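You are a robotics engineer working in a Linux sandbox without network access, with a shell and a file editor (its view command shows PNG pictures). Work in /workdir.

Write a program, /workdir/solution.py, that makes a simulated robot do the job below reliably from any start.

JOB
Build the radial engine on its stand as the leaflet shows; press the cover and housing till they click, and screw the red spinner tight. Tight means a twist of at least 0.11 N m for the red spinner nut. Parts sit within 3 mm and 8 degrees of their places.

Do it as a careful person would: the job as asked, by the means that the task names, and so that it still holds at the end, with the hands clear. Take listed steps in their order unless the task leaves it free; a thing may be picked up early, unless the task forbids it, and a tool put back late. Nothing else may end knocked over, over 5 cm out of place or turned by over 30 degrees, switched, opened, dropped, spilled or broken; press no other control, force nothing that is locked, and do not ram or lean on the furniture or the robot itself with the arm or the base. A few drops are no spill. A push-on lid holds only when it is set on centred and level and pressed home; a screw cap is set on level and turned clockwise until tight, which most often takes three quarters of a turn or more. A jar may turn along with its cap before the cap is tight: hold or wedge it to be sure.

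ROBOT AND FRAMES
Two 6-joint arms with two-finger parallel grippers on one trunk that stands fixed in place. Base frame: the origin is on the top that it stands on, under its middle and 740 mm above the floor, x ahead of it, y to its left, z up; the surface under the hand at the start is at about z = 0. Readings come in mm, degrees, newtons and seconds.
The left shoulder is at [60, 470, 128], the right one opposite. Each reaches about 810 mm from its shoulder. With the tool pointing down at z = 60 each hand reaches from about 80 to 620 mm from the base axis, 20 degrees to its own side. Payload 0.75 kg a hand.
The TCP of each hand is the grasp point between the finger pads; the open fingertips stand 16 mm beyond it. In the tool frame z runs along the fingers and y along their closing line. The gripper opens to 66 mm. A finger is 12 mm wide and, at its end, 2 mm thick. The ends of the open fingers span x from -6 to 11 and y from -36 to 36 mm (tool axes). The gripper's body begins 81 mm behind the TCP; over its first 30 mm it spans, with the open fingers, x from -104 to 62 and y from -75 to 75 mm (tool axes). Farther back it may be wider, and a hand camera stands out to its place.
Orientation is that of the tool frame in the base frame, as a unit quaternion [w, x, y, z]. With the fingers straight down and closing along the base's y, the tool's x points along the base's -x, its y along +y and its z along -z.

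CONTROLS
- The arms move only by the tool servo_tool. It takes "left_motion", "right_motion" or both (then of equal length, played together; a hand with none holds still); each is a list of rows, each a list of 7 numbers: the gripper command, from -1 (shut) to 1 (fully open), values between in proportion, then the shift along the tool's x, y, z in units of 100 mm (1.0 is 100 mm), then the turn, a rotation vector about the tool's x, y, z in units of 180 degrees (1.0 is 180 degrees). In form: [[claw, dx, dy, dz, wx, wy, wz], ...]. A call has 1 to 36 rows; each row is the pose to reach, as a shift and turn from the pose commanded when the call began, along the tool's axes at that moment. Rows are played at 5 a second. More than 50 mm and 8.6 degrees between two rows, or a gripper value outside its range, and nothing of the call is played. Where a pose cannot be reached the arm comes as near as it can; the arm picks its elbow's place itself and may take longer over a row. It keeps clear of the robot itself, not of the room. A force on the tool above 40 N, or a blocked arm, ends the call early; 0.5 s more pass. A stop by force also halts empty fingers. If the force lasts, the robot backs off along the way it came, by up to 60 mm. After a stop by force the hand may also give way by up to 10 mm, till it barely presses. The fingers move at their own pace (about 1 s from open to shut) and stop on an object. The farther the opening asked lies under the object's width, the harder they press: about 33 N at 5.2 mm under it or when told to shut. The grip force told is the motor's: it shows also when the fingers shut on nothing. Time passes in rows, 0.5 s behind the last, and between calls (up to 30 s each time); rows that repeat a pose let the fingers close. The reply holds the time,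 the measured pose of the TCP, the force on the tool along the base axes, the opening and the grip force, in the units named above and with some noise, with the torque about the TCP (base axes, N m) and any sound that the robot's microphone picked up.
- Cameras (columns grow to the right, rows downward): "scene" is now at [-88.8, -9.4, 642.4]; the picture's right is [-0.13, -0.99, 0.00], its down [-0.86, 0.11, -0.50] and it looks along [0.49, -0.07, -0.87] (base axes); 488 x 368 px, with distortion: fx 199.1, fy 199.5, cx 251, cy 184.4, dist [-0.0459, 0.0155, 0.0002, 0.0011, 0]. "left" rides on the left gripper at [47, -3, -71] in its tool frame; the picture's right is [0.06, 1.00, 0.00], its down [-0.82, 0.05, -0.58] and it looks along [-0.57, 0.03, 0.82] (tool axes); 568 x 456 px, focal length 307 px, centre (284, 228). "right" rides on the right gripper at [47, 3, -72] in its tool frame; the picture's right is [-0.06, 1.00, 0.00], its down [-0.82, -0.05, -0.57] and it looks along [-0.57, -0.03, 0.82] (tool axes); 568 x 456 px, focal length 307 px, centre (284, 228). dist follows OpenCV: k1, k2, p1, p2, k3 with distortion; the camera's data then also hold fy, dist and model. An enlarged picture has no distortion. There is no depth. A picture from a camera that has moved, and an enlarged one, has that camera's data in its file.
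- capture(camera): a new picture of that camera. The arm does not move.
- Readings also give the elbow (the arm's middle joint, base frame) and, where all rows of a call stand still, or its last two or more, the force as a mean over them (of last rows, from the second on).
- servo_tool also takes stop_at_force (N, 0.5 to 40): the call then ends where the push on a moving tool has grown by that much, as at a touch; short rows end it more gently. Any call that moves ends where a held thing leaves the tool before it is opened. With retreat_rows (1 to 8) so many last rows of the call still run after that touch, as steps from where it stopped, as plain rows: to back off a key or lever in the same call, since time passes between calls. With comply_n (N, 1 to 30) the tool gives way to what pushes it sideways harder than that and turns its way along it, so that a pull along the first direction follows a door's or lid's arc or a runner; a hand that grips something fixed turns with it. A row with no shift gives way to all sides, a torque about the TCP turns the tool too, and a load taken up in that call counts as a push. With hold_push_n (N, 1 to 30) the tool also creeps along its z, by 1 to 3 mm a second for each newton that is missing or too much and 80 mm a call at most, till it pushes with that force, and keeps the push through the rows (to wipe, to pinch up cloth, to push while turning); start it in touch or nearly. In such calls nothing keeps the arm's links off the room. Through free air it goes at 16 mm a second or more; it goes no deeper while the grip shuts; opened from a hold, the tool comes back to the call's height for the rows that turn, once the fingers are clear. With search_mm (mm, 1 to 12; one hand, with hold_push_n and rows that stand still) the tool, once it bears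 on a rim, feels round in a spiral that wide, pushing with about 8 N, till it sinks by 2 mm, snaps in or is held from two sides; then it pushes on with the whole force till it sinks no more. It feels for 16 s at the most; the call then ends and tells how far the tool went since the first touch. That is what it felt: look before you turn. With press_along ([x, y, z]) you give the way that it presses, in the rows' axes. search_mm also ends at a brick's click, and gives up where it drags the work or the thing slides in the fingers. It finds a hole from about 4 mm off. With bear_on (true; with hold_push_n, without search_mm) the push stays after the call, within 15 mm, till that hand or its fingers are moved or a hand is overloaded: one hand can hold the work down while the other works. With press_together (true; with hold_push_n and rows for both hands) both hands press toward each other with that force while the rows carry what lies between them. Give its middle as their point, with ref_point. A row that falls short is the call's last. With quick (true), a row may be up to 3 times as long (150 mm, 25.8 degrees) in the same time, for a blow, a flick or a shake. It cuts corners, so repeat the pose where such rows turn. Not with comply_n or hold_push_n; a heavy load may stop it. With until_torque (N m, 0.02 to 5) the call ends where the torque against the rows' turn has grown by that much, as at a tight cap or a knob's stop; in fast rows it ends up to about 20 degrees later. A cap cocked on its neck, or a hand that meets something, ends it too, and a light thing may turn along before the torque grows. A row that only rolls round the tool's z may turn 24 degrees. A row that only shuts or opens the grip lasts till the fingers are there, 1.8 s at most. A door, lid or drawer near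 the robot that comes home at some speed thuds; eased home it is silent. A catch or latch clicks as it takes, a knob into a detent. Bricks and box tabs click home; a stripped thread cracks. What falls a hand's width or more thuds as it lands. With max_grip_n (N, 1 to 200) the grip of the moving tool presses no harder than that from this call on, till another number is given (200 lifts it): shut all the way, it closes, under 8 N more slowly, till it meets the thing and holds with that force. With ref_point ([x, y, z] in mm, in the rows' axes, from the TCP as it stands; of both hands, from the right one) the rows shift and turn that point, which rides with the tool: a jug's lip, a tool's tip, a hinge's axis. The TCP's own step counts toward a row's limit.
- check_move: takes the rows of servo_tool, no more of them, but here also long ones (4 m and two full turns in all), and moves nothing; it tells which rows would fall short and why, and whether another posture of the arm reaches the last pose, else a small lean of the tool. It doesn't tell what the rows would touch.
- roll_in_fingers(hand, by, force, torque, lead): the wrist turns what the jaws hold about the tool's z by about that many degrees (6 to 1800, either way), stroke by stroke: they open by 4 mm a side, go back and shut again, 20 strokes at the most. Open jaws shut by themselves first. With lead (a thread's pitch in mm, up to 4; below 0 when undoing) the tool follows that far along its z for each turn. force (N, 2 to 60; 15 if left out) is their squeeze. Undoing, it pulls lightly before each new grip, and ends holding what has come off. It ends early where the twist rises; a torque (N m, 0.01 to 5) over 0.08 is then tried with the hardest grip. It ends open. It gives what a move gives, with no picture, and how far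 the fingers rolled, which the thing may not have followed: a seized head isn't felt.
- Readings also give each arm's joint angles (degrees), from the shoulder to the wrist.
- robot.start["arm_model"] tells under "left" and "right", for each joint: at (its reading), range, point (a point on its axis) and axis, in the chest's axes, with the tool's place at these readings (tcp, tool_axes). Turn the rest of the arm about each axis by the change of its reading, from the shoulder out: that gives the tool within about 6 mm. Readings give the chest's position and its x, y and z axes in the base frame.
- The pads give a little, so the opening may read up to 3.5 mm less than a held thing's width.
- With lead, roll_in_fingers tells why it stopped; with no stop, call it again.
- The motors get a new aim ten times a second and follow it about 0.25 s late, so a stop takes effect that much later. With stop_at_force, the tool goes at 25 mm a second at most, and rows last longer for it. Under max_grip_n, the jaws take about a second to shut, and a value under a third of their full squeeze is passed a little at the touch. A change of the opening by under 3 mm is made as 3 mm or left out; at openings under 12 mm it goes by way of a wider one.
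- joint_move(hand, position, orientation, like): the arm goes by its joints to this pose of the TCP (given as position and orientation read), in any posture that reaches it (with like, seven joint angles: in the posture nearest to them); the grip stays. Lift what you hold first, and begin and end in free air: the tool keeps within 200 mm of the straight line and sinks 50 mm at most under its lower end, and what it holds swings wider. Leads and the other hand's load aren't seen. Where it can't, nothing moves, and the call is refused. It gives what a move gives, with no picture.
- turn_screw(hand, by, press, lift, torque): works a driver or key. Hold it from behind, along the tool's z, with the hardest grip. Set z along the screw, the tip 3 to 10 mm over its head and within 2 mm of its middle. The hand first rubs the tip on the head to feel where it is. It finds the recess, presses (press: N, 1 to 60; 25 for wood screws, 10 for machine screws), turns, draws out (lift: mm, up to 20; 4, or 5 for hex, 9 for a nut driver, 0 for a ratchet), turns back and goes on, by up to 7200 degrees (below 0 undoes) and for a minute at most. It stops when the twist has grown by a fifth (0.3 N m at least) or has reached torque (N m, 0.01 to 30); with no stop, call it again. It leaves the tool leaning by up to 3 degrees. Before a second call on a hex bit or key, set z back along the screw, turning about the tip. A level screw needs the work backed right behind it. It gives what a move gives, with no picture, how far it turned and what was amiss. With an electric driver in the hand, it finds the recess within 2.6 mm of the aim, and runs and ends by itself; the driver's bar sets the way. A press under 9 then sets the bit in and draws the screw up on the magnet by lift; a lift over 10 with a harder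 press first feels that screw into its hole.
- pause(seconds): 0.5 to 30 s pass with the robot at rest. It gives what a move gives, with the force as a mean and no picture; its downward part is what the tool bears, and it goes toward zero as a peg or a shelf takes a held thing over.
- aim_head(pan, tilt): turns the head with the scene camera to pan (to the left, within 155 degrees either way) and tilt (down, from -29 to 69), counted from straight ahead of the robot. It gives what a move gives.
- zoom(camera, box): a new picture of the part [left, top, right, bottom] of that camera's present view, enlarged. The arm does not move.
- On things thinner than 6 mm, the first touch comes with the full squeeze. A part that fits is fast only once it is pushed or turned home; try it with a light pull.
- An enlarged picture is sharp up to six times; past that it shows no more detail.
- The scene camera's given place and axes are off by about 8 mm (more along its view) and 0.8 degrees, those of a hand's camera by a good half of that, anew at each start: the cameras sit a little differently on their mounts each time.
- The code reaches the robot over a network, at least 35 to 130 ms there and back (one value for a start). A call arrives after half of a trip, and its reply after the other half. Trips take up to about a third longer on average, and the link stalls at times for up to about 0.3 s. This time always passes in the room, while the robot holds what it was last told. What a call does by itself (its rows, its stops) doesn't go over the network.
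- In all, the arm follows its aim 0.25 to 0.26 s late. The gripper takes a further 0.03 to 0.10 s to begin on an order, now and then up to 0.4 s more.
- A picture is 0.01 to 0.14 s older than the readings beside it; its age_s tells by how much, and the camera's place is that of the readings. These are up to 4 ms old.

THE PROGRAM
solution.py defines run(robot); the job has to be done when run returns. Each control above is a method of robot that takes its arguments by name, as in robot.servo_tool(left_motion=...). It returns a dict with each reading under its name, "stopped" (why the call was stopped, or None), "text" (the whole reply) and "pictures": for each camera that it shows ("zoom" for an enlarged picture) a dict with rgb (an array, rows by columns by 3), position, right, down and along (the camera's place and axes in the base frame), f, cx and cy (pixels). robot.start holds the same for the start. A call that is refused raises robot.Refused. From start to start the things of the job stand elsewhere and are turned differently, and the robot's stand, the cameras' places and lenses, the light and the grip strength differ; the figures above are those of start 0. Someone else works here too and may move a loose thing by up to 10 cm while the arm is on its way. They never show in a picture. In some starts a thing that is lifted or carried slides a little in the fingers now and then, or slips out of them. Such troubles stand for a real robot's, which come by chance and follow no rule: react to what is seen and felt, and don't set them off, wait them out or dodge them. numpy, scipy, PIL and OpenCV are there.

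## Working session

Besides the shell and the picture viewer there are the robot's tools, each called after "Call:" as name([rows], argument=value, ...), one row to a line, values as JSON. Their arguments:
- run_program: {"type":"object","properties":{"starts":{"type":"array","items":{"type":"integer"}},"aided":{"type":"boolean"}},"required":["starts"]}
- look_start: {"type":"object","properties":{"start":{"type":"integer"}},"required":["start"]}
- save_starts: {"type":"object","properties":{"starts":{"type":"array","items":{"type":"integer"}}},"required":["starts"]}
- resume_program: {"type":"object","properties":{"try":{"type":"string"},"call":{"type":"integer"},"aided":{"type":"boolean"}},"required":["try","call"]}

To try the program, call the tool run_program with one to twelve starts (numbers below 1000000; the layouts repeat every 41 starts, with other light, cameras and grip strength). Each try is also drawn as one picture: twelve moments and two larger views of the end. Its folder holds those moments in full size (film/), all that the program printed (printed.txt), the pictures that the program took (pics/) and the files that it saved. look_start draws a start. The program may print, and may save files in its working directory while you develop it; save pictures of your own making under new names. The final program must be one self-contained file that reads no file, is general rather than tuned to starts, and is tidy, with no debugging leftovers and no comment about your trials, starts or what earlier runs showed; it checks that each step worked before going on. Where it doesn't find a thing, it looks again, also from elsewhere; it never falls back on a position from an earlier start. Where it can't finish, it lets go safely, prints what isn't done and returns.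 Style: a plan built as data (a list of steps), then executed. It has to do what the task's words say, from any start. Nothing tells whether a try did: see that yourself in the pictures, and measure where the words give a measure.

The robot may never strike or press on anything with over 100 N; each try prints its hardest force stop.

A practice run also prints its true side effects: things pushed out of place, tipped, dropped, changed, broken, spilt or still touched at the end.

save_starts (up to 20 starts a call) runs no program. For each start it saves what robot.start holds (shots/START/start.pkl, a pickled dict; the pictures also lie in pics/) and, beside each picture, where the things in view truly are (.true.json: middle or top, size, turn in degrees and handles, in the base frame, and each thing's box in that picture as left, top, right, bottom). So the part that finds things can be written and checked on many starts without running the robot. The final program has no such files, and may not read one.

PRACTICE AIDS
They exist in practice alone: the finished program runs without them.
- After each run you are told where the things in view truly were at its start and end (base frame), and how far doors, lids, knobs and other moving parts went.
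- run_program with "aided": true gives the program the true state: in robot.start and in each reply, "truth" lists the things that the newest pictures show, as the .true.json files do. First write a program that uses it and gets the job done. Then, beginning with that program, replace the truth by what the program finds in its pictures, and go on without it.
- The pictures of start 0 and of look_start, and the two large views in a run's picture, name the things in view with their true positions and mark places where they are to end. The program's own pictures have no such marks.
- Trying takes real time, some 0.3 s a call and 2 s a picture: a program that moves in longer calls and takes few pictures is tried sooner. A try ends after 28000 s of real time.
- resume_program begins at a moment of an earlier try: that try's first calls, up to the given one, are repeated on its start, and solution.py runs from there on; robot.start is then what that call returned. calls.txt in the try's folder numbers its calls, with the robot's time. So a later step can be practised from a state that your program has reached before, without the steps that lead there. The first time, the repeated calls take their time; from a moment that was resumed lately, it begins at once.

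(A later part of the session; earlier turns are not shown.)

```bash
cd /workdir && sed -n 1,330p src/h_job.py
```

```text
# ---------------------------------------------------------------- the job

AWKWARD = 16    # a cost above which a part is put down somewhere handier first
RING = 89    # how far the stand's ring reaches out; what lies under it is drawn out before it is lifted
TIGHT = .115    # N m that the spinner has to take, in three strokes


class Job:
    """What is known of the bench, and the steps of the work."""

    def __init__(self, robot):
        self.robot = robot
        self.arms = [Arm(robot, side) for side in ('left', 'right')]
        self.busy = list(self.arms)    # the arms that are not parked
        self.stand = self.scene_mount = None
        self.tilts = cycle((56, 52, 60))    # of the head, from one survey to the next
        self.loose, self.fitted = [], []    # the poses of fitted parts are in the stand's frame
        self.doubted = []    # loose parts that a close look did not bear out
        self.aimed_at = None    # the part that is being fitted, at its place
        self.chosen, self.shunned = None, []    # the grasp in use, and those that led to trouble
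        self.remodel()

    def remodel(self):
        """Puts the model of the engine together; parts that can turn or rise only hide things."""
        self.engine = STAND
        for part in self.fitted:
            shape = part.kind.plain.at(part.pose)
            self.engine += shape if part.kind in (CYLINDER, COVER, HOUSING) else shape.blind()
        self.engine_points = self.engine.points()

    @contextmanager
    def without(self, part):
        """Leaves a part out of the engine's model while it is looked at by itself."""
        self.fitted.remove(part)
        self.remodel()
        try:
            yield
        finally:
            self.fitted.append(part)
            self.remodel()

    def on_engine(self, kind):
        return [part for part in self.fitted if part.kind is kind]

    def free_seats(self, kind):
        return [seat for seat in kind.seats if all(apart(seat, part.pose) > 5 for part in self.on_engine(kind))]

    def missing(self, kind):
        return len(kind.seats) - sum(part.kind is kind for part in self.loose + self.fitted)

    def catches(self):
        return sum(part.kind in (COVER, HOUSING) for part in self.fitted)

    def latched(self):
        """How many catches are shut, going by what has been heard."""
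        return sum(arm.heard['snap'] + arm.heard['click'] - arm.heard['pop'] for arm in self.arms)

    # ------------------------------------------------------------ getting about

    def travel(self, arm, T):
        """Goes to a pose, high enough on the way for the hand and its load to clear everything."""
        self.park(but=arm)
        self.busy = [arm]
        goal, miss = arm.joints_for(T)
        if miss > 14:
            raise Trouble(f'the {arm.side} arm does not reach there')
        postures = np.linspace(arm.q, goal, 16)
        path = arm.tips(postures)
        reach, drop = (arm.load.kind.radius, arm.load.kind.hold[2] + 3) if arm.load else (0, 0)
        need = np.full(len(path), 95.)
        if self.stand is not None:
            points = apply(self.stand, self.engine_points)
            distance = np.linalg.norm(points[:, :2] - path[:, None, :2, 3], axis=2)
            above = np.select([distance < 55 + reach, distance < 160], [28, -20], -999)
            need = np.maximum(need, (points[:, 2] + above).max(1))
        need = np.max([need, np.r_[need[1:], 0], np.r_[0, need[:-1]]], 0) + drop
        path[:, 2, 3] = np.maximum(path[:, 2, 3], need)
        if not arm.follow([*arm.joints_for(path, postures)[0], postures[-1]]):
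            raise Trouble(f'the {arm.side} arm stopped on its way')

    def park(self, but=None):
        for arm in [arm for arm in self.busy if arm is not but]:
            self.busy = [arm]
            arm.relax()
            self.travel(arm, shift(260, 600 * arm.sign, 260) @ turn('z', 180 + 30 * arm.sign) @ DOWN)
            self.busy = []

    def home_in(self, arm, T, tolerance=1.5):
        """Repeats the stroke to a pose, and corrects it, until it ends close enough."""
        for count in range(1, 6):
            arm.trim += arm.stroke(arm.joints_for(T, arm.q)[0]) * max(1 / count, .5)
            arm.trim = np.clip(arm.trim, SAG - 2, SAG + 2)
            if apart(arm.tips(), T) < tolerance:
                break

    # ------------------------------------------------------------ looking

    def collect(self, picture, cover):
        """Adds the loose parts in a picture to those that are known."""
        cover += ((self.engine + LEAFLET).at(self.stand) + TRUNK).at(inv(picture.camera))
        for light, kind in product(LIGHTS, KINDS):
            if self.missing(kind) > 0:
                known = sum((part.seen_from(picture.camera) for part in self.loose), cover)
                self.loose += find_parts(picture, kind, light, known)[:self.missing(kind)]

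    def survey(self):
        """Looks over the bench with the scene camera. The stand, level on the board, shows how that camera sits."""
        self.park()
        picture = panorama(self.robot, next(self.tilts))
        if self.stand is None:
            seen = find_stand(picture)
            self.stand = levelled(picture.camera @ seen, 0)
            self.scene_mount = inv(picture.camera) @ self.stand @ inv(seen)
        picture.camera = picture.camera @ self.scene_mount
        given = inv(picture.camera) @ levelled(self.stand, 0)
        rough = picture.sweep(self.engine, given, range(-21, 22, 3), 110, blur=5)[1]
        share, seen = match([picture], self.engine, rough, (2, 2, 5, 1, 1, 2), (20, 20, 20, 2, 2, 9))
        if share > FAIR:
            self.stand = levelled(picture.camera @ seen, 0)
        self.loose = []
        self.collect(picture, sum((part.seen_from(picture.camera) for part in self.doubted[-1:]), NOTHING))

    def hunt(self):
        """Looks with the hand cameras for parts that are still missing."""
        if not all(arm.sightings for arm in self.arms):
            return
        spots = [(x, side * y, 0) for x, y in ((120, 60), (-90, 110), (100, 330), (-140, 330)) for side in (1, -1)]
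        for spot in [part.middle() for part in self.doubted[-1:]] + list(apply(self.stand, spots)):
            if all(self.missing(kind) <= 0 for kind in KINDS):
                break
            arm = self.arms[int(spot[1] < self.stand[1, 3])]
            self.travel(arm, arm.viewpoint(spot, 250))
            picture = arm.look()[0]
            picture.camera = arm.camera()
            self.collect(picture, arm.own_fingers())
        self.doubted = []

    def calibrate(self, side):
        """Finds out how the hand's camera sits, and how the readings are off, from several views of the stand."""
        arm = next(arm for arm in self.arms if arm.side == side)
        self.travel(arm, shift(270, 250 * arm.sign, 170) @ turn('z', 180 - 45 * arm.sign) @ DOWN)
        pictures, shape, given = arm.look((apply(arm.tips(), [0, 0, -5]), 32)), fingers(arm.width), inv(arm.mount)
        seen = pictures[0].search(shape, given, (6, 4, 6, .4, .4, .4), blurs=(13, 13, 9, 9, 5, 5, 3, 3))[1]
        arm.rough_mount = arm.mount = inv(refine(pictures, shape, seen, (6, 6, 6, .4, .4, .4), prior=given)[1])
        arm.sightings = []
        views = (230, 0, 10), (220, -80, 0), (200, -140, 0), (200, 0, 30), (190, 40, 10), (220, 100, 0)
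        for distance, way, slant in views:
            self.travel(arm, arm.viewpoint(apply(self.stand, [0, 0, 55]), distance, way * arm.sign, slant))
            pictures, cover = arm.look(), arm.own_fingers()
            seen = pictures[0].slide(STAND, inv(arm.camera()) @ self.stand, 70, cover, 5)[1]
            share, seen = match(pictures, STAND, seen, (3, 3, 6, 3, 3, 4), (20, 20, 20, 9, 9, 9), cover)
            if share > FAIR:
                arm.calibrate(seen, self.stand)
        if len(arm.sightings) < 4:
            raise Trouble(f'the {side} hand does not see the stand')

    def sight(self, arm, pictures, kind, T, spread):
        """For a part that is thought to be near T: the share of its outline that is met, and where it is."""
        cover = arm.own_fingers() + self.engine.at(inv(arm.camera()) @ self.stand)
        give = 9, 9, 9, 5, 5, 9
        share, seen = match(pictures, kind.shape, inv(arm.camera()) @ T, spread, give, cover)
        if kind is GEAR and share > POOR:
            share, seen = find_lean(pictures, kind.shape, seen, kind.height, give, cover)
        return share, arm.camera() @ seen

    def locate(self, arm, part):
        """Takes a close look at a loose part."""
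        kind = part.kind
        angles = {1: (-7, 0, 7, 173, 180, 187), 2: (-6, -3, 0, 3, 6), 4: range(0, 90, 6)}.get(kind.ways, (-8, 0, 8))
        for way in (None, 50):
            if way is not None:
                self.travel(arm, arm.viewpoint(part.middle(), 160, way))
            pictures, world = arm.look((part.middle(), min(kind.radius, 50) + 20)), inv(arm.camera())
            share, found, cover = 0, None, arm.own_fingers()
            for poses in ([part.pose @ turn('z', a) for a in angles], part.toppled()):
                if poses and share < GOOD:
                    rough = max((pictures[0].slide(kind.shape, world @ T, 42, cover) for T in poses), key=first)[1]
                    fit = self.sight(arm, pictures, kind, arm.camera() @ rough, (2, 2, 3, *kind.rock, 7))
                    share, found = max((share, found), fit, key=first)
            if share > FAIR:
                part.pose = found @ up(kind.height) @ DOWN if kind is GEAR and lean(found) > 90 else found
                return
        self.doubted.append(part)
        raise Trouble(f'the {kind.name} is not where it was')

    def see_load(self, arm, pictures):
        """Brings the pose of the part in the fingers up to date."""
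        kind = arm.load.kind
        if not arm.holding():
            raise Trouble(f'the {kind.name} is not in the fingers')
        share, found = self.sight(arm, pictures, kind, arm.carried(), (2, 1.5, 2, 3, 5, 4))
        if share < POOR:
            raise Trouble(f'the {kind.name} is not held properly')
        arm.load.pose = inv(arm.tips()) @ found

    def see_engine(self, arm, pictures, *others):
        """Brings the pose of the stand up to date, as this arm sees it; other parts may be in the way."""
        cover = arm.own_fingers() + sum((part.seen_from(arm.camera()) for part in others), NOTHING)
        given, spread, give = inv(arm.camera()) @ levelled(self.stand, 0), (2, 2, 2, .7, .7, 1), (5, 5, 3, .5, .5, 3)
        share, seen = match(pictures, self.engine, given, spread, give, cover, tries=3)
        if share < FAIR:
            given = inv(arm.camera()) @ levelled(arm.camera() @ pictures[0].sweep(
                self.engine, given, range(-12, 13, 3), 70, cover, 5)[1], 0)
            share, seen = max((share, seen), match(pictures, self.engine, given, spread, give, cover), key=first)
        if share < POOR:
            raise Trouble('the stand cannot be made out')
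        self.stand = arm.camera() @ seen

    def see_both(self, arm):
        """Looks at the load and at the engine under it. Fitted parts have play, so its mate has the last word."""
        kind = arm.load.kind
        pictures = arm.look((apply(arm.carried(), np.add(kind.key, [0, 0, 4])), 28 if kind.radius < 35 else 60))
        self.see_load(arm, pictures)
        self.see_engine(arm, pictures, Part(kind, arm.carried()))
        if kind.mate:
            mate, cover = Shape(self.engine.tris, kind.mate.edges), arm.own_fingers() + arm.load.seen_from(arm.mount)
            given, spread, give = inv(arm.camera()) @ self.stand, (.6, .6, .6, .4, .4, 1), (2, 2, 2, .5, .5, 3)
            self.stand = arm.camera() @ match(pictures, mate, given, spread, give, cover, tries=2)[1]

    def see_seat(self, arm, kind, seat):
        """The pose of a part that is in its place or near it, in the stand's frame, or None."""
        pictures = arm.look((apply(self.stand @ seat, kind.middle), min(kind.radius, 50) + 15))
        self.see_engine(arm, pictures, Part(kind, self.stand @ seat))
        share, found = self.sight(arm, pictures, kind, self.stand @ seat, (1, 1, 2, 2, 2, 3))
        return inv(self.stand) @ found if share > FAIR else None

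    def see_propeller(self):
        """Looks by how much the propeller on the engine is turned out of its place."""
        arm, part = (self.busy or self.arms)[0], self.on_engine(PROPELLER)[0]
        self.travel(arm, arm.viewpoint(apply(self.stand, part.pose[:3, 3]), 210, 0, 5))
        pictures = arm.look()
        with self.without(part):
            self.see_engine(arm, pictures, Part(PROPELLER, self.stand @ part.pose))
            given = inv(arm.camera()) @ self.stand @ part.pose
            rough = pictures[0].sweep(PROPELLER.shape, given, range(0, 180, 2), 3, arm.own_fingers())[1]
            share, found = self.sight(arm, pictures, PROPELLER, arm.camera() @ rough, (1, 1, 1, 1, 1, 2))
            if share < FAIR:
                raise Trouble('the propeller cannot be made out')
            part.pose = up(part.pose[2, 3]) @ turn('z', heading(inv(self.stand) @ found))
        return (heading(inv(PROPELLER.seats[0]) @ part.pose) + 90) % 180 - 90

    # ------------------------------------------------------------ choosing

    def obstacles(self, but=None):
        return np.concatenate([apply(self.stand, self.engine_points), apply(self.stand, BACKDROP)]
                              + [part.points() for part in self.loose if part is not but])

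    def pick_costs(self, arm, kind, wanted, obstacles, floor=BOARD):
        """How awkward it is to take a part, or to put it down, with the fingertips at these poses."""
        at = kept_above(floor, wanted, kind.width + 12)
        room = np.min([clearance(up(z) @ at, obstacles, kind.width, kind.width + 10) for z in (0, 25)], 0)
        return (arm.strain(at) + arm.strain(up(50) @ at) + np.linalg.norm((at - wanted)[:, :3, 3], axis=1) ** 2 / 4
                + shortfall(room, 5) + slant_cost(at, 25))

    def seat_costs(self, arm, kind, at, points=None):
        """How awkward it is to fit a part with the fingertips at these poses."""
        points = self.engine_points if points is None else points
        room = clearance(at, apply(self.stand, points), kind.width, kind.width + 3)
        outside = np.linalg.norm((at @ arm.mount - self.stand)[:, :2, 3], axis=1)
        wobble = np.linalg.norm((at @ inv(TIPS) - self.stand)[:, :2, 3], axis=1) * (kind is SPINNER)
        return (arm.strain(at) + arm.strain(up(kind.depth + 18) @ at) / 2
                + shortfall(room, 2.5) + 4 * shortfall(room, 0) + slant_cost(at, max(*kind.tilts, 1.3))
                + np.minimum(outside / 80, 1.3) ** 4 + (wobble / .6) ** 2)

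    def costs(self, kind, parts, seats):
        """The costs of picking (by part, arm and grasp) and of fitting (by place, arm and grasp)."""
        picks = [[self.pick_costs(arm, kind, part.grasps(), self.obstacles(but=part), part.underside())
                  for arm in self.arms] for part in parts]
        places = [[self.seat_costs(arm, kind, self.stand @ seat @ kind.grasps).reshape(kind.ways, -1).min(0)
                   for arm in self.arms] for seat in seats]
        return np.array(picks), np.tile(places, kind.ways)

    def choose(self, kind, parts, seats, kept=None):
        """The part to take next, its place, and the arm and grasp for it."""
        picks, places = self.costs(kind, parts, seats)
        costs = picks[:, None] + np.minimum(places, AWKWARD + np.minimum(places, 50) / 25)
        for a, g in [way for other, way in self.shunned if other is kind]:
            costs[..., a, :] += 1
            costs[..., a, g] += 3
        if kept:
            costs[..., kept[0], kept[1]] -= 2
        best = costs.min((2, 3))
        i, j = min(zip(*linear_sum_assignment(np.minimum(best, 30))), key=lambda pair: best[pair])
        way = np.unravel_index(costs[i, j].argmin(), costs[i, j].shape)
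        if picks[i][way] > 100:
            raise Trouble(f'no hand gets at the {kind.name}')
        return parts[i], seats[j], way

    def parking_place(self, arm):
        """A free place on the board where this arm can put its load down, and from where it is easy to fit."""
        kind, obstacles, found = arm.load.kind, self.obstacles(), []
        spins = np.array([turn('z', a) for a in range(0, 360, 20)])
        for y, x in product((90, -90, 140, -140, 190, -190, 0, 240, -240, 300, -300), (-130, -70, -10, 50)):
            poses = levelled(self.stand, BOARD) @ shift(x, y, 0) @ spins
            costs = self.pick_costs(arm, kind, poses @ inv(arm.load.pose), obstacles)
            for k in np.argsort(costs)[:2 if kind.ways < 4 else 1]:
                gap = cKDTree(obstacles[:, :2]).query(apply(poses[k], kind.points)[:, :2])[0].min()
                if gap > 12 and costs[k] < 50:
                    picks, places = self.costs(kind, [Part(kind, poses[k])], self.free_seats(kind))
                    found.append((costs[k] + 2 * (picks + places).min() + 100 / gap, poses[k]))
            if found and min(found, key=first)[0] < AWKWARD:
                break
        if not found:
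            raise Trouble(f'there is no place to put the {kind.name} down')
        return min(found, key=first)[1]

    # ------------------------------------------------------------ handling

    def pick(self, kind):
        """Takes a loose part and lifts it; gives the arm, and the place that it is meant for."""
        parts = [part for part in self.loose if part.kind is kind]
        if not parts:
            raise Trouble(f'no loose {kind.name} is in sight')
        part, seat, way = self.choose(kind, parts, self.free_seats(kind))
        for _ in range(3):
            arm, grasp, kept = self.arms[way[0]], part.grasps()[way[1]], way
            room = clearance(grasp, self.obstacles(but=part), kind.width, kind.width)
            arm.opening = kind.width + np.clip(2 * room - 8, 8, 18)
            self.travel(arm, up(50) @ grasp)
            self.locate(arm, part)
            way = self.choose(kind, [part], [seat], kept)[2]
            if way == kept and np.abs(untwist(inv(grasp) @ part.grasps()[way[1]])).max() < 9:
                break
        self.chosen = kind, kept
        at = kept_above(part.underside(), part.grasps()[kept[1]], arm.opening)
        self.home_in(arm, up(max(kind.height - kind.hold[2], 12) + 4) @ at)
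        if kind is SPINNER:
            self.home_in(arm, at, .8)
        else:
            arm.step(at)
```

```bash
cd /workdir && sed -n 330,610p src/h_job.py; cat src/y_plan.py
```

```text
            arm.step(at)
        x, y, z = (inv(arm.tips()) @ at)[:3, 3]
        if max(np.hypot(x, y), z) > 5:
            raise Trouble(f'the fingers do not get round the {kind.name}')
        arm.load = Part(kind, inv(arm.tips()) @ part.pose)
        self.loose.remove(part)
        arm.grip(0)
        x, y, z = apply(inv(self.stand), part.points()).T
        if under := RING - np.hypot(x, y)[z < 35].min(initial=RING):
            at = shift(*unit((at - self.stand)[:2, 3]) * (under + 8), 2) @ at
            arm.step(at)
        arm.rise(12)
        arm.step(up(55) @ at)
        self.see_load(arm, arm.look((apply(arm.carried(), kind.middle), min(kind.radius, 50) + 8)))
        return arm, seat

    def let_go(self, arm):
        """Opens the fingers a little and draws them up out of the way."""
        arm.relax()
        arm.grip(max(arm.opening, arm.width + 10))
        arm.load = None
        for _ in range(2):
            arm.rise(22)

    def put_down(self, arm):
        """Sets the load on the board, which rights it if it has turned far in the fingers."""
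        held = arm.load.pose
        righting = max(lean(DOWN @ held) - 32, 0) * unit(np.cross(held[:3, 2], [0, 0, -1]))
        arm.load.pose = twist(np.r_[0, 0, 0, righting]) @ held
        place, kind = self.parking_place(arm), arm.load.kind
        at = place @ inv(arm.load.pose)
        self.travel(arm, up(35) @ at)
        self.home_in(arm, up(8) @ at, 2)
        arm.sink(arm.carried()[2, 3] - BOARD + 1.5)
        self.loose.append(Part(kind, levelled(arm.carried(), BOARD)))
        self.let_go(arm)

    def line_up(self, arm, goal):
        """Stops the fingertips just above a pose, so that sinking brings the load onto the mouth of its place."""
        kind, mouth, aside = arm.load.kind, goal @ arm.load.pose, np.zeros(3)
        hover = goal[2, 3] + (6.5 if kind is SPINNER else 4)
        for count in range(12):
            missing = arm.stroke(arm.swung(arm.joints_for(shift(*aside) @ goal, arm.q)[0], hover))
            landing = arm.tips(arm.swung(arm.q, goal[2, 3])) @ arm.load.pose
            off = (apply(landing, kind.key) - apply(mouth, kind.key)) * [1, 1, 0]
            if np.linalg.norm(off) < kind.slack * (1 + count / 10):
                break
            if count:
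                aside -= .5 * off
            else:
                arm.trim += .7 * missing

    def off_seat(self, arm, seat):
        """How far the load is from its place, sideways and upward."""
        key = arm.load.kind.key
        x, y, z = apply(inv(self.stand @ seat) @ arm.carried(), key) - key
        return np.hypot(x, y), z

    def lies_true(self, arm, seat, aside, tilt):
        """Looks whether the load is in line with its place, within so many mm and degrees."""
        self.see_both(arm)
        return self.off_seat(arm, seat)[0] < aside and lean(inv(self.stand) @ arm.carried()) < tilt

    def slides_home(self, arm, seat):
        """Follows the load down into its place, if it has slipped in; tells whether it got there."""
        kind = arm.load.kind
        entered, way = kind.depth - min(2.2, .2 * kind.depth), kind.depth - kind.proud
        if self.off_seat(arm, seat)[1] > entered:
            return False
        if not self.lies_true(arm, seat, 2.2, 8) or self.off_seat(arm, seat)[1] > entered + .5:
            return False
        for beyond, left in ((1.5, 0), (3.5, .4), (6, .6)):
            arm.step(up(kind.proud - beyond) @ self.stand @ seat @ inv(arm.load.pose))
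            if not self.lies_true(arm, seat, 2.2, 8) or self.off_seat(arm, seat)[1] > kind.proud + .75 * way:
                return False
            if self.off_seat(arm, seat)[1] < kind.proud + max(1.6, left * way):
                return True
        return False

    def takes_thread(self, arm, seat):
        """Starts the spinner on the stud, if it sits well on it. From then on it is not to be lifted.

        The turn is a short one: held off the wrist's axis, the spinner would lever the catches open."""
        if not self.lies_true(arm, seat, 1.5, 6):
            return False
        arm.load = None
        arm.roll(20, 2, hold_push_n=6, until_torque=.2)
        return True

    def insert(self, arm, seat, limit):
        """Lowers the load onto the mouth of its place, again and again, until it goes in."""
        kind = arm.load.kind
        goes_in = self.takes_thread if kind is SPINNER else self.slides_home

        def over_seat(height, aside=(0, 0)):
            if self.seat_costs(arm, kind, (self.stand @ seat @ inv(arm.load.pose))[None])[0] > limit:
                raise Trouble(f'the {kind.name} has turned in the fingers')
            return self.stand @ seat @ shift(*aside, kind.depth + height) @ inv(arm.load.pose)

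        for attempt in range(10):
            if kind is SPINNER:
                seats = self.stand @ seat @ kind.turns
                wound = arm.spin * arm.joints_for(seats @ inv(arm.load.pose))[0][:, 5]
                seat = seat @ kind.turns[np.abs(wound + 145).argmin()]
            if attempt == 0 or kind is SPINNER:
                self.travel(arm, over_seat(25))
                self.home_in(arm, over_seat(22), 6)
            self.home_in(arm, over_seat(10))
            self.see_both(arm)
            spiral = turn('z', 137 * attempt)[:2, 0] * .9 * kind.slack * np.sqrt(max(attempt - 1, 0))
            self.line_up(arm, over_seat(0, spiral))
            arm.sink(self.off_seat(arm, seat)[1] - kind.depth + 4)
            if goes_in(arm, seat):
                return seat
            arm.rise(kind.depth + 6 - self.off_seat(arm, seat)[1])
        raise Trouble(f'the {kind.name} does not find its way in')

    # ------------------------------------------------------------ the steps

    def fit(self, kind, count):
        """Sees to it that so many parts of a kind are in their places."""
        for patience in (1, 1.3, 1.7, 2.2):
            if len(self.on_engine(kind)) >= count:
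                return
            arm, seat = self.pick(kind)
            seats = np.array([other @ spin for other in self.free_seats(kind) for spin in kind.turns])
            costs = self.seat_costs(arm, kind, self.stand @ seats @ inv(arm.load.pose))
            costs -= 4 * (np.linalg.norm((seats - seat)[:, :3, 3], axis=1) < 1)
            if costs.min() > patience * AWKWARD:
                self.put_down(arm)
                continue
            self.aimed_at = Part(kind, seats[costs.argmin()])
            seat = self.insert(arm, self.aimed_at.pose, (patience + .6) * AWKWARD)
            self.let_go(arm)
            if not self.check(arm, kind, seat):
                raise Trouble(f'the {kind.name} has not stayed in its place')
        if len(self.on_engine(kind)) < count:
            raise Trouble(f'the {kind.name} is not in its place')

    def check(self, arm, kind, seat):
        """Tells whether a part is in its place or near it, and notes it as fitted or as loose."""
        self.chosen = None
        for way in (None, 0, 70):
            if way is not None:
                self.travel(arm, arm.viewpoint(apply(self.stand @ seat, kind.middle), 170, way, 10))
            found = self.see_seat(arm, kind, seat @ up(kind.proud))
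            if found is None:
                continue
            off, self.aimed_at = inv(seat) @ found, None
            if kind is SPINNER or np.hypot(*off[:2, 3]) < 2.5 and off[2, 3] < kind.proud + 2.8 and lean(off) < 7:
                self.fitted.append(Part(kind, seat))
                self.remodel()
                return True
        if found is not None:
            self.loose.append(Part(kind, self.stand @ found))
        return found is not None

    def reach_round(self, part, grasps, opening):
        """Brings open fingers down round a part of the engine, in the handiest of these ways; gives the arm."""
        others = sum((p.kind.plain.at(p.pose) for p in self.fitted if p is not part), STAND).points()
        grasps = part.pose @ grasps
        costs = np.array([self.seat_costs(arm, part.kind, self.stand @ grasps, others) for arm in self.arms])
        a, g = np.unravel_index((costs - [[arm in self.busy] for arm in self.arms]).argmin(), costs.shape)
        arm, grasp, top = self.arms[a], grasps[g], self.engine_points[:, 2].max()
        arm.opening = opening
        self.travel(arm, levelled(self.stand, top + 30 - grasp[2, 3]) @ grasp)
        self.see_engine(arm, arm.look())
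        self.home_in(arm, up(12) @ self.stand @ grasp)
        arm.step(self.stand @ grasp)
        return arm

    def press(self, kind):
        """Presses on a part with both fingertips, a little harder each time, until every catch so far has clicked."""
        if self.latched() < self.catches():
            if self.on_engine(PROPELLER):
                self.see_propeller()
            arm = self.reach_round(self.on_engine(kind)[0], kind.grasps, kind.width + 12)
            for force in (10, 16, 22, 27, 30, 30):
                arm.push(force)
                if self.latched() >= self.catches():
                    break
            self.let_go(arm)
        if self.latched() < self.catches():
            raise Trouble(f'the {kind.name} has not clicked')

    def regrip(self, arm, height):
        """Winds the open hand back and takes the spinner anew; gives the friction in the wrist."""
        seat, frictions = self.on_engine(SPINNER)[0].pose, []
        arm.grip(SPINNER.width + 20)
        for part in (3, 2, 1):
            arm.roll(arm.room_to_roll(-1) / part, 22)
            frictions.append(abs(arm.torque))
        at = self.stand @ seat @ up(height) @ SPINNER.grasps[0]
        at = at @ inv(TIPS) @ turn('z', heading(inv(at) @ arm.tips())) @ TIPS
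        if apart(arm.tips(), at) > 1.6:
            self.home_in(arm, at)
        arm.grip(0)
        if not arm.holding(SPINNER):
            raise Trouble('the fingers have missed the spinner')
        return frictions

    def spinner_height(self, arm, guess):
        """How far the spinner still is above its place."""
        part = self.on_engine(SPINNER)[0]
        with self.without(part):
            found = self.see_seat(arm, SPINNER, part.pose @ up(guess))
        if found is None:
            raise Trouble('the spinner cannot be made out')
        return found[2, 3] - part.pose[2, 3]

    def screw(self):
        """Runs the spinner down and turns it tight; a push all the while keeps the catches shut."""
        self.press(HOUSING)
        arm = self.reach_round(self.on_engine(SPINNER)[0], up(4) @ SPINNER.grasps, SPINNER.width + 20)
        height, frictions, twists = self.spinner_height(arm, 4), [], []
        for _ in range(9):
            if height < .45:
                break
            frictions += self.regrip(arm, height)
            arm.roll(min(arm.room_to_roll(), height * 290), 12, hold_push_n=5, until_torque=.13)
            arm.relax()
            arm.grip(SPINNER.width + 20)
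            height = self.spinner_height(arm, max(height - 1.1, 0))
        for _ in range(4):
            frictions += self.regrip(arm, 1)
            arm.push(9)
            start = arm.tips()[2, 3]
            while arm.room_to_roll() > 25 and arm.tips()[2, 3] > start - 3:
                free = arm.roll(25, 3.2, hold_push_n=9, until_torque=.3)
                twists.append(abs(arm.torque) - np.median(frictions) if free else .3)
                if np.clip(np.array(twists) // TIGHT, 0, 2).sum() >= 3:
                    self.let_go(arm)
                    if self.latched() < self.catches():
                        raise Trouble('a catch has come open')
                    print(f'The spinner took {sorted(twists)[-2]:.2f} N m.')
                    return
            arm.relax()
        raise Trouble('the spinner does not get tight')

    def square_propeller(self):
        """Turns the propeller back into its place, if it has turned along with the spinner."""
        blades = np.array([turn('z', side) @ shift(72, 0, -3) @ turn('z', way) @ turn('y', tilt) @ DOWN
                           for side in (0, 180) for way in (0, 180) for tilt in (-15, 0, 15)])
        for count in range(5):
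            self.press(HOUSING)
            angle = self.see_propeller()
            if abs(angle) < 3.5 + count / 2:
                return
            if count < 4:
                step = np.clip(angle, -45, 45) + np.sign(angle) * (4 + count / 2)
                arm = self.reach_round(self.on_engine(PROPELLER)[0], blades, 46)
                start = inv(self.stand) @ arm.tips()
                arc = self.stand @ np.array([turn('z', a) @ start for a in np.linspace(0, -step, 6)[1:]])
                arm.follow(arm.joints_for(arc, np.tile(arm.q, (5, 1)))[0], pace=10)
                arm.grip(26)
                self.let_go(arm)
        raise Trouble('the propeller does not stay in its place')

    # ------------------------------------------------------------ after trouble

    def unload(self):
        """Puts down what is still in the fingers; another grasp is to be tried next time."""
        self.shunned += [self.chosen] if self.chosen else []
        self.chosen = None
        for arm in [arm for arm in self.busy if arm.load and arm.holding()]:
            arm.relax()
            arm.rise(30)
            self.put_down(arm)

    def open_hands(self):
        for arm in self.busy:
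            self.let_go(arm)

    def review(self):
        """Looks whether a missing part has been left at the place that it was meant for."""
        if self.aimed_at and self.missing(self.aimed_at.kind) > 0:
            self.check(self.arms[0], self.aimed_at.kind, self.aimed_at.pose)


# ---------------------------------------------------------------- the plan

PLAN = [
    ('find the stand and the parts', Job.survey),
    ('calibrate the right arm', Job.calibrate, 'right'),
    ('calibrate the left arm', Job.calibrate, 'left'),
    ('look for hidden parts', Job.hunt),
    *[(f'fit cylinder {n}', Job.fit, CYLINDER, n) for n in range(1, 8)],
    ('set the cover on', Job.fit, COVER, 1),
    ('press the cover till it clicks', Job.press, COVER),
    *[(f'fit gear {n}', Job.fit, GEAR, n) for n in range(1, 5)],
    ('set the housing on', Job.fit, HOUSING, 1),
    ('press the housing till it clicks', Job.press, HOUSING),
    ('put the propeller on', Job.fit, PROPELLER, 1),
    ('start the spinner on its thread', Job.fit, SPINNER, 1),
    ('screw the spinner tight', Job.screw),
    ('set the propeller straight', Job.square_propeller),
    ('take the hands away', Job.park),
]
RECOVERY = [Job.unload, Job.open_hands, Job.survey, Job.review, Job.hunt]


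def succeeds(job, action, *arguments):
    try:
        action(job, *arguments)
    except (Trouble, ValueError, job.robot.Refused) as trouble:
        print(f'Trouble: {trouble}.')
        return False
    return True


def run(robot):
    job = Job(robot)
    for k, (_, *step) in enumerate(PLAN):
        for _ in range(6):
            if succeeds(job, *step):
                break
            for action in RECOVERY:
                succeeds(job, action)
        else:
            succeeds(job, Job.park)
            print('Not done:', '; '.join(name for name, *_ in PLAN[k:]))
            return
    print('The engine is built.')
```

```bash
cd /workdir && cat src/b_shapes.py src/c_models.py src/f_parts.py
```

```text
# ---------------------------------------------------------------- wire models

class Shape:
    """Triangles that hide things, and edges (two ends and the normals of the two faces that meet there)."""

    def __init__(self, tris, edges):
        self.tris, self.edges = tris, edges

    def __add__(self, other):
        return Shape(np.concatenate([self.tris, other.tris]), np.concatenate([self.edges, other.edges]))

    def __radd__(self, _):
        return self

    def at(self, T):
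        edges = self.edges @ T[:3, :3].T
        edges[:, :2] += T[:3, 3]
        return Shape(apply(T, self.tris), edges)

    def around(self, n):
        return sum(self.at(turn('z', 360 / n * k)) for k in range(n))

    def blind(self):
        """The same without its edges: it only hides what is behind it."""
        return Shape(self.tris, self.edges[:0])

    def points(self):
        """A thin cloud of points on it: the outermost one of every small cube."""
        corners = np.concatenate([self.tris.reshape(-1, 3), self.tris.mean(1)])
        corners = corners[np.argsort(-np.hypot(*corners[:, :2].T))]
        return corners[np.unique(np.round(corners / 4), axis=0, return_index=True)[1]]


NOTHING = Shape(np.zeros((0, 3, 3)), np.zeros((0, 4, 3)))


def loft(rings, caps=True):
    """The solid that runs through rings of corners."""
    a = np.array(rings, float)
    b = np.roll(a, -1, 1)
    sides = unit(np.cross(b[1:] - a[:-1], a[1:] - b[:-1]))
    tris = [np.stack([a[:-1], b[:-1], b[1:]], 2), np.stack([a[:-1], b[1:], a[1:]], 2)]
    ends = [sides[0], sides[-1]]
    for k, sign in ((0, -1), (-1, 1)) if caps else ():
        mid = np.broadcast_to(a[k].mean(0), a[k].shape)
        ends[k] = np.broadcast_to(sign * unit(np.cross(a[k] - mid, b[k] - mid).sum(0)), mid.shape)
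        tris.append(np.stack([a[k], b[k], mid][::sign], 1))
    faces = np.concatenate([ends[0][None], sides, ends[1][None]])
    edges = [np.stack([a, b, faces[:-1], faces[1:]], 2), np.stack([a[:-1], a[1:], np.roll(sides, 1, 1), sides], 2)]
    return Shape(np.concatenate([t.reshape(-1, 3, 3) for t in tris]),
                 np.concatenate([e.reshape(-1, 4, 3) for e in edges]))


def prism(corners, z0, z1):
    return loft([[(x, y, z) for x, y in corners] for z in (z0, z1)])


def lathe(profile, n=32, caps=True):
    """A round solid, from pairs of radius and height."""
    a = np.arange(n) * 2 * np.pi / n
    return loft([np.c_[r * np.cos(a), r * np.sin(a), np.full(n, z)] for r, z in profile], caps)


def rectangle(x0, x1, y0, y1, z):
    return [(x0, y0, z), (x1, y0, z), (x1, y1, z), (x0, y1, z)]


def box(x0, x1, y0, y1, z0, z1):
    return loft([rectangle(x0, x1, y0, y1, z) for z in (z0, z1)])


def chamfered(x0, x1, y0, y1, z0, z1, c):
    def ring(z, inset, cut):
        l, r, f, b = x0 + inset, x1 - inset, y0 + inset, y1 - inset
        return [(l + cut, f, z), (r - cut, f, z), (r, f + cut, z), (r, b - cut, z),
                (r - cut, b, z), (l + cut, b, z), (l, b - cut, z), (l, f + cut, z)]
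    return loft([ring(z0, c, .05), ring(z0 + c, 0, c), ring(z1 - c, 0, c), ring(z1, c, .05)])


def rod(a, b, r):
    d = np.subtract(b, a)
    R = Rotation.align_vectors([d], [[0, 0, 1]])[0].as_matrix()
    return lathe([(r, 0), (r, np.linalg.norm(d))], 12).at(pose(R, a))


def repeated(corners, n):
    """The corners of one sector, repeated all round."""
    flat = np.c_[corners, np.zeros(len(corners))]
    return np.concatenate([apply(turn('z', 360 / n * k), flat)[:, :2] for k in range(n)])


def teeth(n, root, tip, wide, narrow):
    return repeated([(root, -wide), (tip, -narrow), (tip, narrow), (root, wide)], n)


def boss_model():
    """The square boss on the crankcase, which keys the cover."""
    return loft([rectangle(-h, h, -h, h, z) for h, z in ((9.94, 66.6), (9.94, 72.2), (8.54, 74))])


def stand_model():
    slot = [(33.77, 11.2), (38.27, 11.2), (38.27, 7.95), (44.65, 7.95)]
    sector = [(x, -y) for x, y in slot[::-1]] + slot + [(41.2, 19.84)]
    case = prism(repeated(sector, 7), 45, 66.6) + lathe([(45.6, 40.9), (45.6, 45)], 48)
    ring = lathe([(82.9 + 3.3 * np.cos(a), 38.2 + 3.3 * np.sin(a)) for a in np.arange(13) * np.pi / 6], 56, False)
    spokes = (box(77, 89, -7.9, 7.9, 36, 44) + rod((20, 0, 23), (77, 0, 36.4), 2.33)).around(7)
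    return case + boss_model() + ring + spokes + lathe([(65, 5), (65, 13.9)], 48)


def cylinder_model(finned=True):
    """Its flange is toward -x, its head toward +x."""
    barrel = lathe([(r, x) for r in [7.5 if finned else 10.9] for x in (-15.7, 13.9)], 16).blind()
    if finned:
        barrel += sum(lathe([(10.9, x), (10.9, x + 1.39)], 24) for x in -15.62 + 2.89 * np.arange(10))
    ends = box(-28, -23.95, -11, 11, 1.4, 21.65) + box(-23.95, -15.6, -7.54, 7.54, 3.1, 19)
    ends += chamfered(13.9, 28, -11, 11, 0, 22.1, 1.63)
    valves = sum(chamfered(15.9, 27, 6 * s - 3.43, 6 * s + 3.43, 21.1, 25.1, 1)
                 + rod((-14.9, 2.93 * s, 22.8), (15.9, 5.92 * s, 22.8), .87) for s in (1, -1))
    return barrel.at(up(11.07) @ turn('y', 90)) + ends + valves


def cover_model():
    """Its pins stand on its x and y axes, square with the socket underneath."""
    dish = lathe([(45, 0), (45, 7.2), (40.96, 10.8), (35.45, 10.8), (35.45, 15.56), (32.93, 15.56), (32.93, 10.8)], 48)
    sun = prism(teeth(16, 9.63, 11.18, 1.3, .52), 10.8, 24.65).at(turn('z', 7.3))
    return dish + sun + lathe([(2.53, 10.8), (2.53, 18.7), (1.43, 20.8)], 14).at(shift(21.5, 0, 0)).around(4)


def gear_model():
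    rim = teeth(14, 8.08, 9.63, 1.18, .52)
    bore = 2.9 * unit(rim)
    rings = (bore, 6), (bore, 0), (rim, 0), (rim, 12.95), (bore, 12.95), (bore, 6)
    return loft([[(x, y, z) for x, y in corners] for corners, z in rings], caps=False)


def housing_model():
    return lathe([(39.3, 0), (39.3, 15.4), (32, 22.5), (25, 26.4), (19, 28.6), (12.94, 29.65), (12.94, 41.5),
                  (3.94, 41.5), (3.94, 60.85), (2.95, 62.4)], 48)


def propeller_model():
    def section(x, chord):
        a, outward = np.arange(12) * np.pi / 6, (x - 12) / 102
        flat = np.c_[np.zeros(12), chord * np.cos(a), (2.7 - 1.4 * outward) * np.sin(a)]
        return apply(shift(x, 0, 6.9) @ turn('x', 36 - 26 * outward), flat)
    chords = {12: 6, 25: 8.4, 40: 10.3, 55: 11.9, 70: 11.2, 85: 10.4, 100: 8, 108: 6, 113.5: 2.4}
    blade = loft([section(x, chord) for x, chord in chords.items()])
    return lathe([(12.95, 0), (12.95, 14)]) + lathe([(4.42, 14), (4.42, 14.02)], 20) + blade.around(2)


def spinner_model():
    nose = lathe([(14, 11.74), (13.06, 16.54), (11, 21.34), (8.34, 26.14), (3.02, 30.94)])
    return lathe([(14, 0), (14, 11.74)]) + nose


def fingers(width):
    """Both fingers, in the frame of the fingertips; only the edges near the tips are true to shape."""
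    def finger(length):
        return loft([rectangle(-5 - .357 * d, 5 + .196 * d, -.14 + .103 * d, 1.48 + .453 * d, -d) for d in (length, 0)])
    root = finger(80) + box(-40, 16, 9, 80, -80, -48)
    one = (Shape(root.tris, finger(38).edges[finger(38).edges[:, :2, 2].max(1) > -1])).at(shift(0, width / 2, 0))
    mirror = np.array([1, -1, 1])
    return one + Shape(one.tris[:, ::-1] * mirror, one.edges * mirror)


# ---------------------------------------------------------------- the parts and the ways to hold them

BOARD = 5.    # the height of the work board
STAND = stand_model()
TRUNK = lathe([(60, 0), (60, 60)], 12).blind()
COPPER = (-.8, .47, .43)    # the tint of the stand's ring
LIGHTS = [(0, 0, 0), (.4, .06, .06), (-.35, 0, 0)]    # what even light, sun and shade add to a tint

# In the stand's frame: points on the leaflet, for the hands to keep clear of, and where its drawings pass for parts.
BACKDROP = np.array([(170 + .65 * z, y, z) for z in range(20, 280, 20) for y in range(-270, 280, 20)])
LEAFLET = box(190, 360, -230, 300, 0, 1).blind()


@dataclass(eq=False)
class Kind:
    name: str
    tint: tuple     # its brightness, redness and yellowness against the board's (logarithms)
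    shape: Shape
    plain: Shape    # the same without its fine detail
    seats: list     # its places, in the stand's frame
    ways: int       # in how many headings it fits a place
    depth: float    # how far it slides down into its place
    slack: float    # how far off its place it still finds its way in
    hold: tuple     # where the fingertips go
    width: float    # how wide it is between the fingers
    headings: range    # the ways that the hand may face
    tilts: tuple = (-26, -18, -10, 0, 10, 18, 26)    # how the hand may lean
    key: tuple = (0, 0, 0)    # the point of it that has to find the way in
    proud: float = 0    # how far it stands proud until it is pressed or screwed home
    mate: Shape = None    # the piece of the engine to aim by, in the stand's frame
    topples: float = 0    # how far it leans when it lies on its side after a fall

    def __post_init__(self):
        self.points = self.shape.points()
        self.height, self.radius = self.points[:, 2].max(), np.hypot(*self.points[:, :2].T).max()
        self.middle = np.array([0, 0, self.height / 2])
        self.rock = np.degrees(2 / np.abs(self.points[:, 1::-1]).max(0))
        self.turns = np.array([turn('z', 360 / self.ways * k) for k in range(self.ways)])
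        holds = [shift(*self.hold) @ turn('y', tilt) for tilt in self.tilts]
        if self.topples:
            holds += [up(7) @ turn('y', side * (self.topples - 28)) @ up(-3) for side in (-1, 1)]
        self.grasps = np.array([turn('z', way) @ hold @ DOWN for way in self.headings for hold in holds])


def circle(n, radius, z):
    return [turn('z', 360 / n * k) @ shift(radius, 0, z) for k in range(n)]


CYLINDER = Kind('cylinder', tint=(-1.4, -.02, -.09), shape=cylinder_model(), plain=cylinder_model(finned=False),
                seats=circle(7, 62.1, 45), ways=1, depth=20.2, slack=.35, key=(-26, 0, 1.4), mate=STAND,
                hold=(3, 0, 5), width=21.8, headings=range(0, 360, 180))
COVER = Kind('cover', tint=(-.72, -.05, -.1), shape=cover_model(), plain=cover_model(),
             seats=[up(67.4)], ways=4, depth=6.6, slack=.7, proud=1.2,
             hold=(0, 0, 14.5), width=22.3, headings=range(45, 360, 90))
GEAR = Kind('gear', tint=(-.8, .25, 1.05), shape=gear_model(), plain=lathe([(9.3, 0), (9.3, 12.9)], 16),
            seats=circle(4, 21.5, 78.2), ways=24, depth=9.9, slack=.7, mate=COVER.shape.at(COVER.seats[0]),
            hold=(0, 0, 4.5), width=19, headings=range(0, 360, 15), topples=90)
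HOUSING = Kind('housing', tint=(-.85, -.3, -.35), shape=housing_model(), plain=housing_model(),
               seats=[up(79.2)], ways=12, depth=3.8, slack=.45, proud=1.2, mate=GEAR.mate,
               hold=(0, 0, 33), width=25.9, headings=range(0, 360, 30))
PROPELLER = Kind('propeller', tint=(-.65, .35, .35), shape=propeller_model(), plain=propeller_model(),
                 seats=[up(120.7) @ turn('z', 90)], ways=2, depth=21, slack=.7,
                 hold=(0, 0, 4), width=26, headings=range(0, 360, 180))
SPINNER = Kind('spinner', tint=(-1.3, .97, .07), shape=spinner_model(), plain=spinner_model(),
               seats=[up(134.7)], ways=12, depth=7, slack=.5, proud=6.3,
               hold=(TIPS[0, 3], 0, 3), width=28, headings=range(0, 360, 30), tilts=(0,), topples=102)
KINDS = [CYLINDER, COVER, GEAR, HOUSING, PROPELLER, SPINNER]


@dataclass(eq=False)
class Part:
    kind: Kind
    pose: np.ndarray

    def points(self):
        return apply(self.pose, self.kind.points)

    def seen_from(self, camera):
        return self.kind.shape.at(inv(camera) @ self.pose)

    def middle(self):
        return apply(self.pose, self.kind.middle)

    def underside(self):
        return self.points()[:, 2].min()

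    def toppled(self):
        """The poses in which it might lie on its side at this spot."""
        lying = turn('y', self.kind.topples) @ shift(*-self.kind.middle)
        spot = shift(*self.middle()[:2], BOARD - apply(lying, self.kind.points)[:, 2].min())
        return [spot @ turn('z', a) @ lying for a in range(0, 360, 15) if self.kind.topples]

    def grasps(self):
        return self.pose @ turn('z', -heading(self.pose) * (self.kind.ways > 4)) @ self.kind.grasps


def clearance(T, points, width, opening):
    """For poses of the fingertips: about how far the nearest of the points keeps from the gripper."""
    T = np.asarray(T, np.float32)
    offset = points - T[..., :3, 3].reshape(-1, 3).mean(0)
    near = (np.hypot(*offset[:, :2].T) < np.where(offset[:, 2] > 15, 200, 65)) & (offset[:, 2] > -14)
    points = np.r_[points[near], [[0, 0, -999]]].astype(np.float32)
    x, y, z = np.moveaxis((points - T[..., None, :3, 3]) @ T[..., :3, :3], -1, 0)
    y = np.abs(y)
    solids = [(x - 5 + .2 * z, .36 * z - 5 - x, y - opening / 2 - 1.5 + .46 * z, width / 2 - y, z),
              (x - 20, -28 - x, y - opening / 2 - 45, width / 2 - y, z + 42),
              (x - 68, -x, y - 30, z + 70),
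              (x - 60, -108 - x, y - 76, z + 95)]
    return np.min([np.max(sides, 0).min(-1) for sides in solids], 0)


def shortfall(room, wanted):
    return (np.clip(wanted - room, 0, 14) / 1.5) ** 2


def slant_cost(T, usual):
    """For poses of the fingertips: how awkward the hand's lean is; beyond 36 degrees its body comes too low."""
    return (lean(T @ DOWN) / usual) ** 2 + 2 * shortfall(36, lean(T @ DOWN))


def kept_above(floor, T, opening):
    """Draws poses of the fingertips back until both fingers keep above a height."""
    lowest = T[..., 2, 3] - 5 * np.abs(T[..., 2, 0]) - (opening / 2 + 1.5) * np.abs(T[..., 2, 1])
    T = T.copy()
    T[..., :3, 3] += T[..., :3, 2] * (np.maximum(floor + 1.5 - lowest, 0) / np.minimum(T[..., 2, 2], -.5))[..., None]
    return T
```

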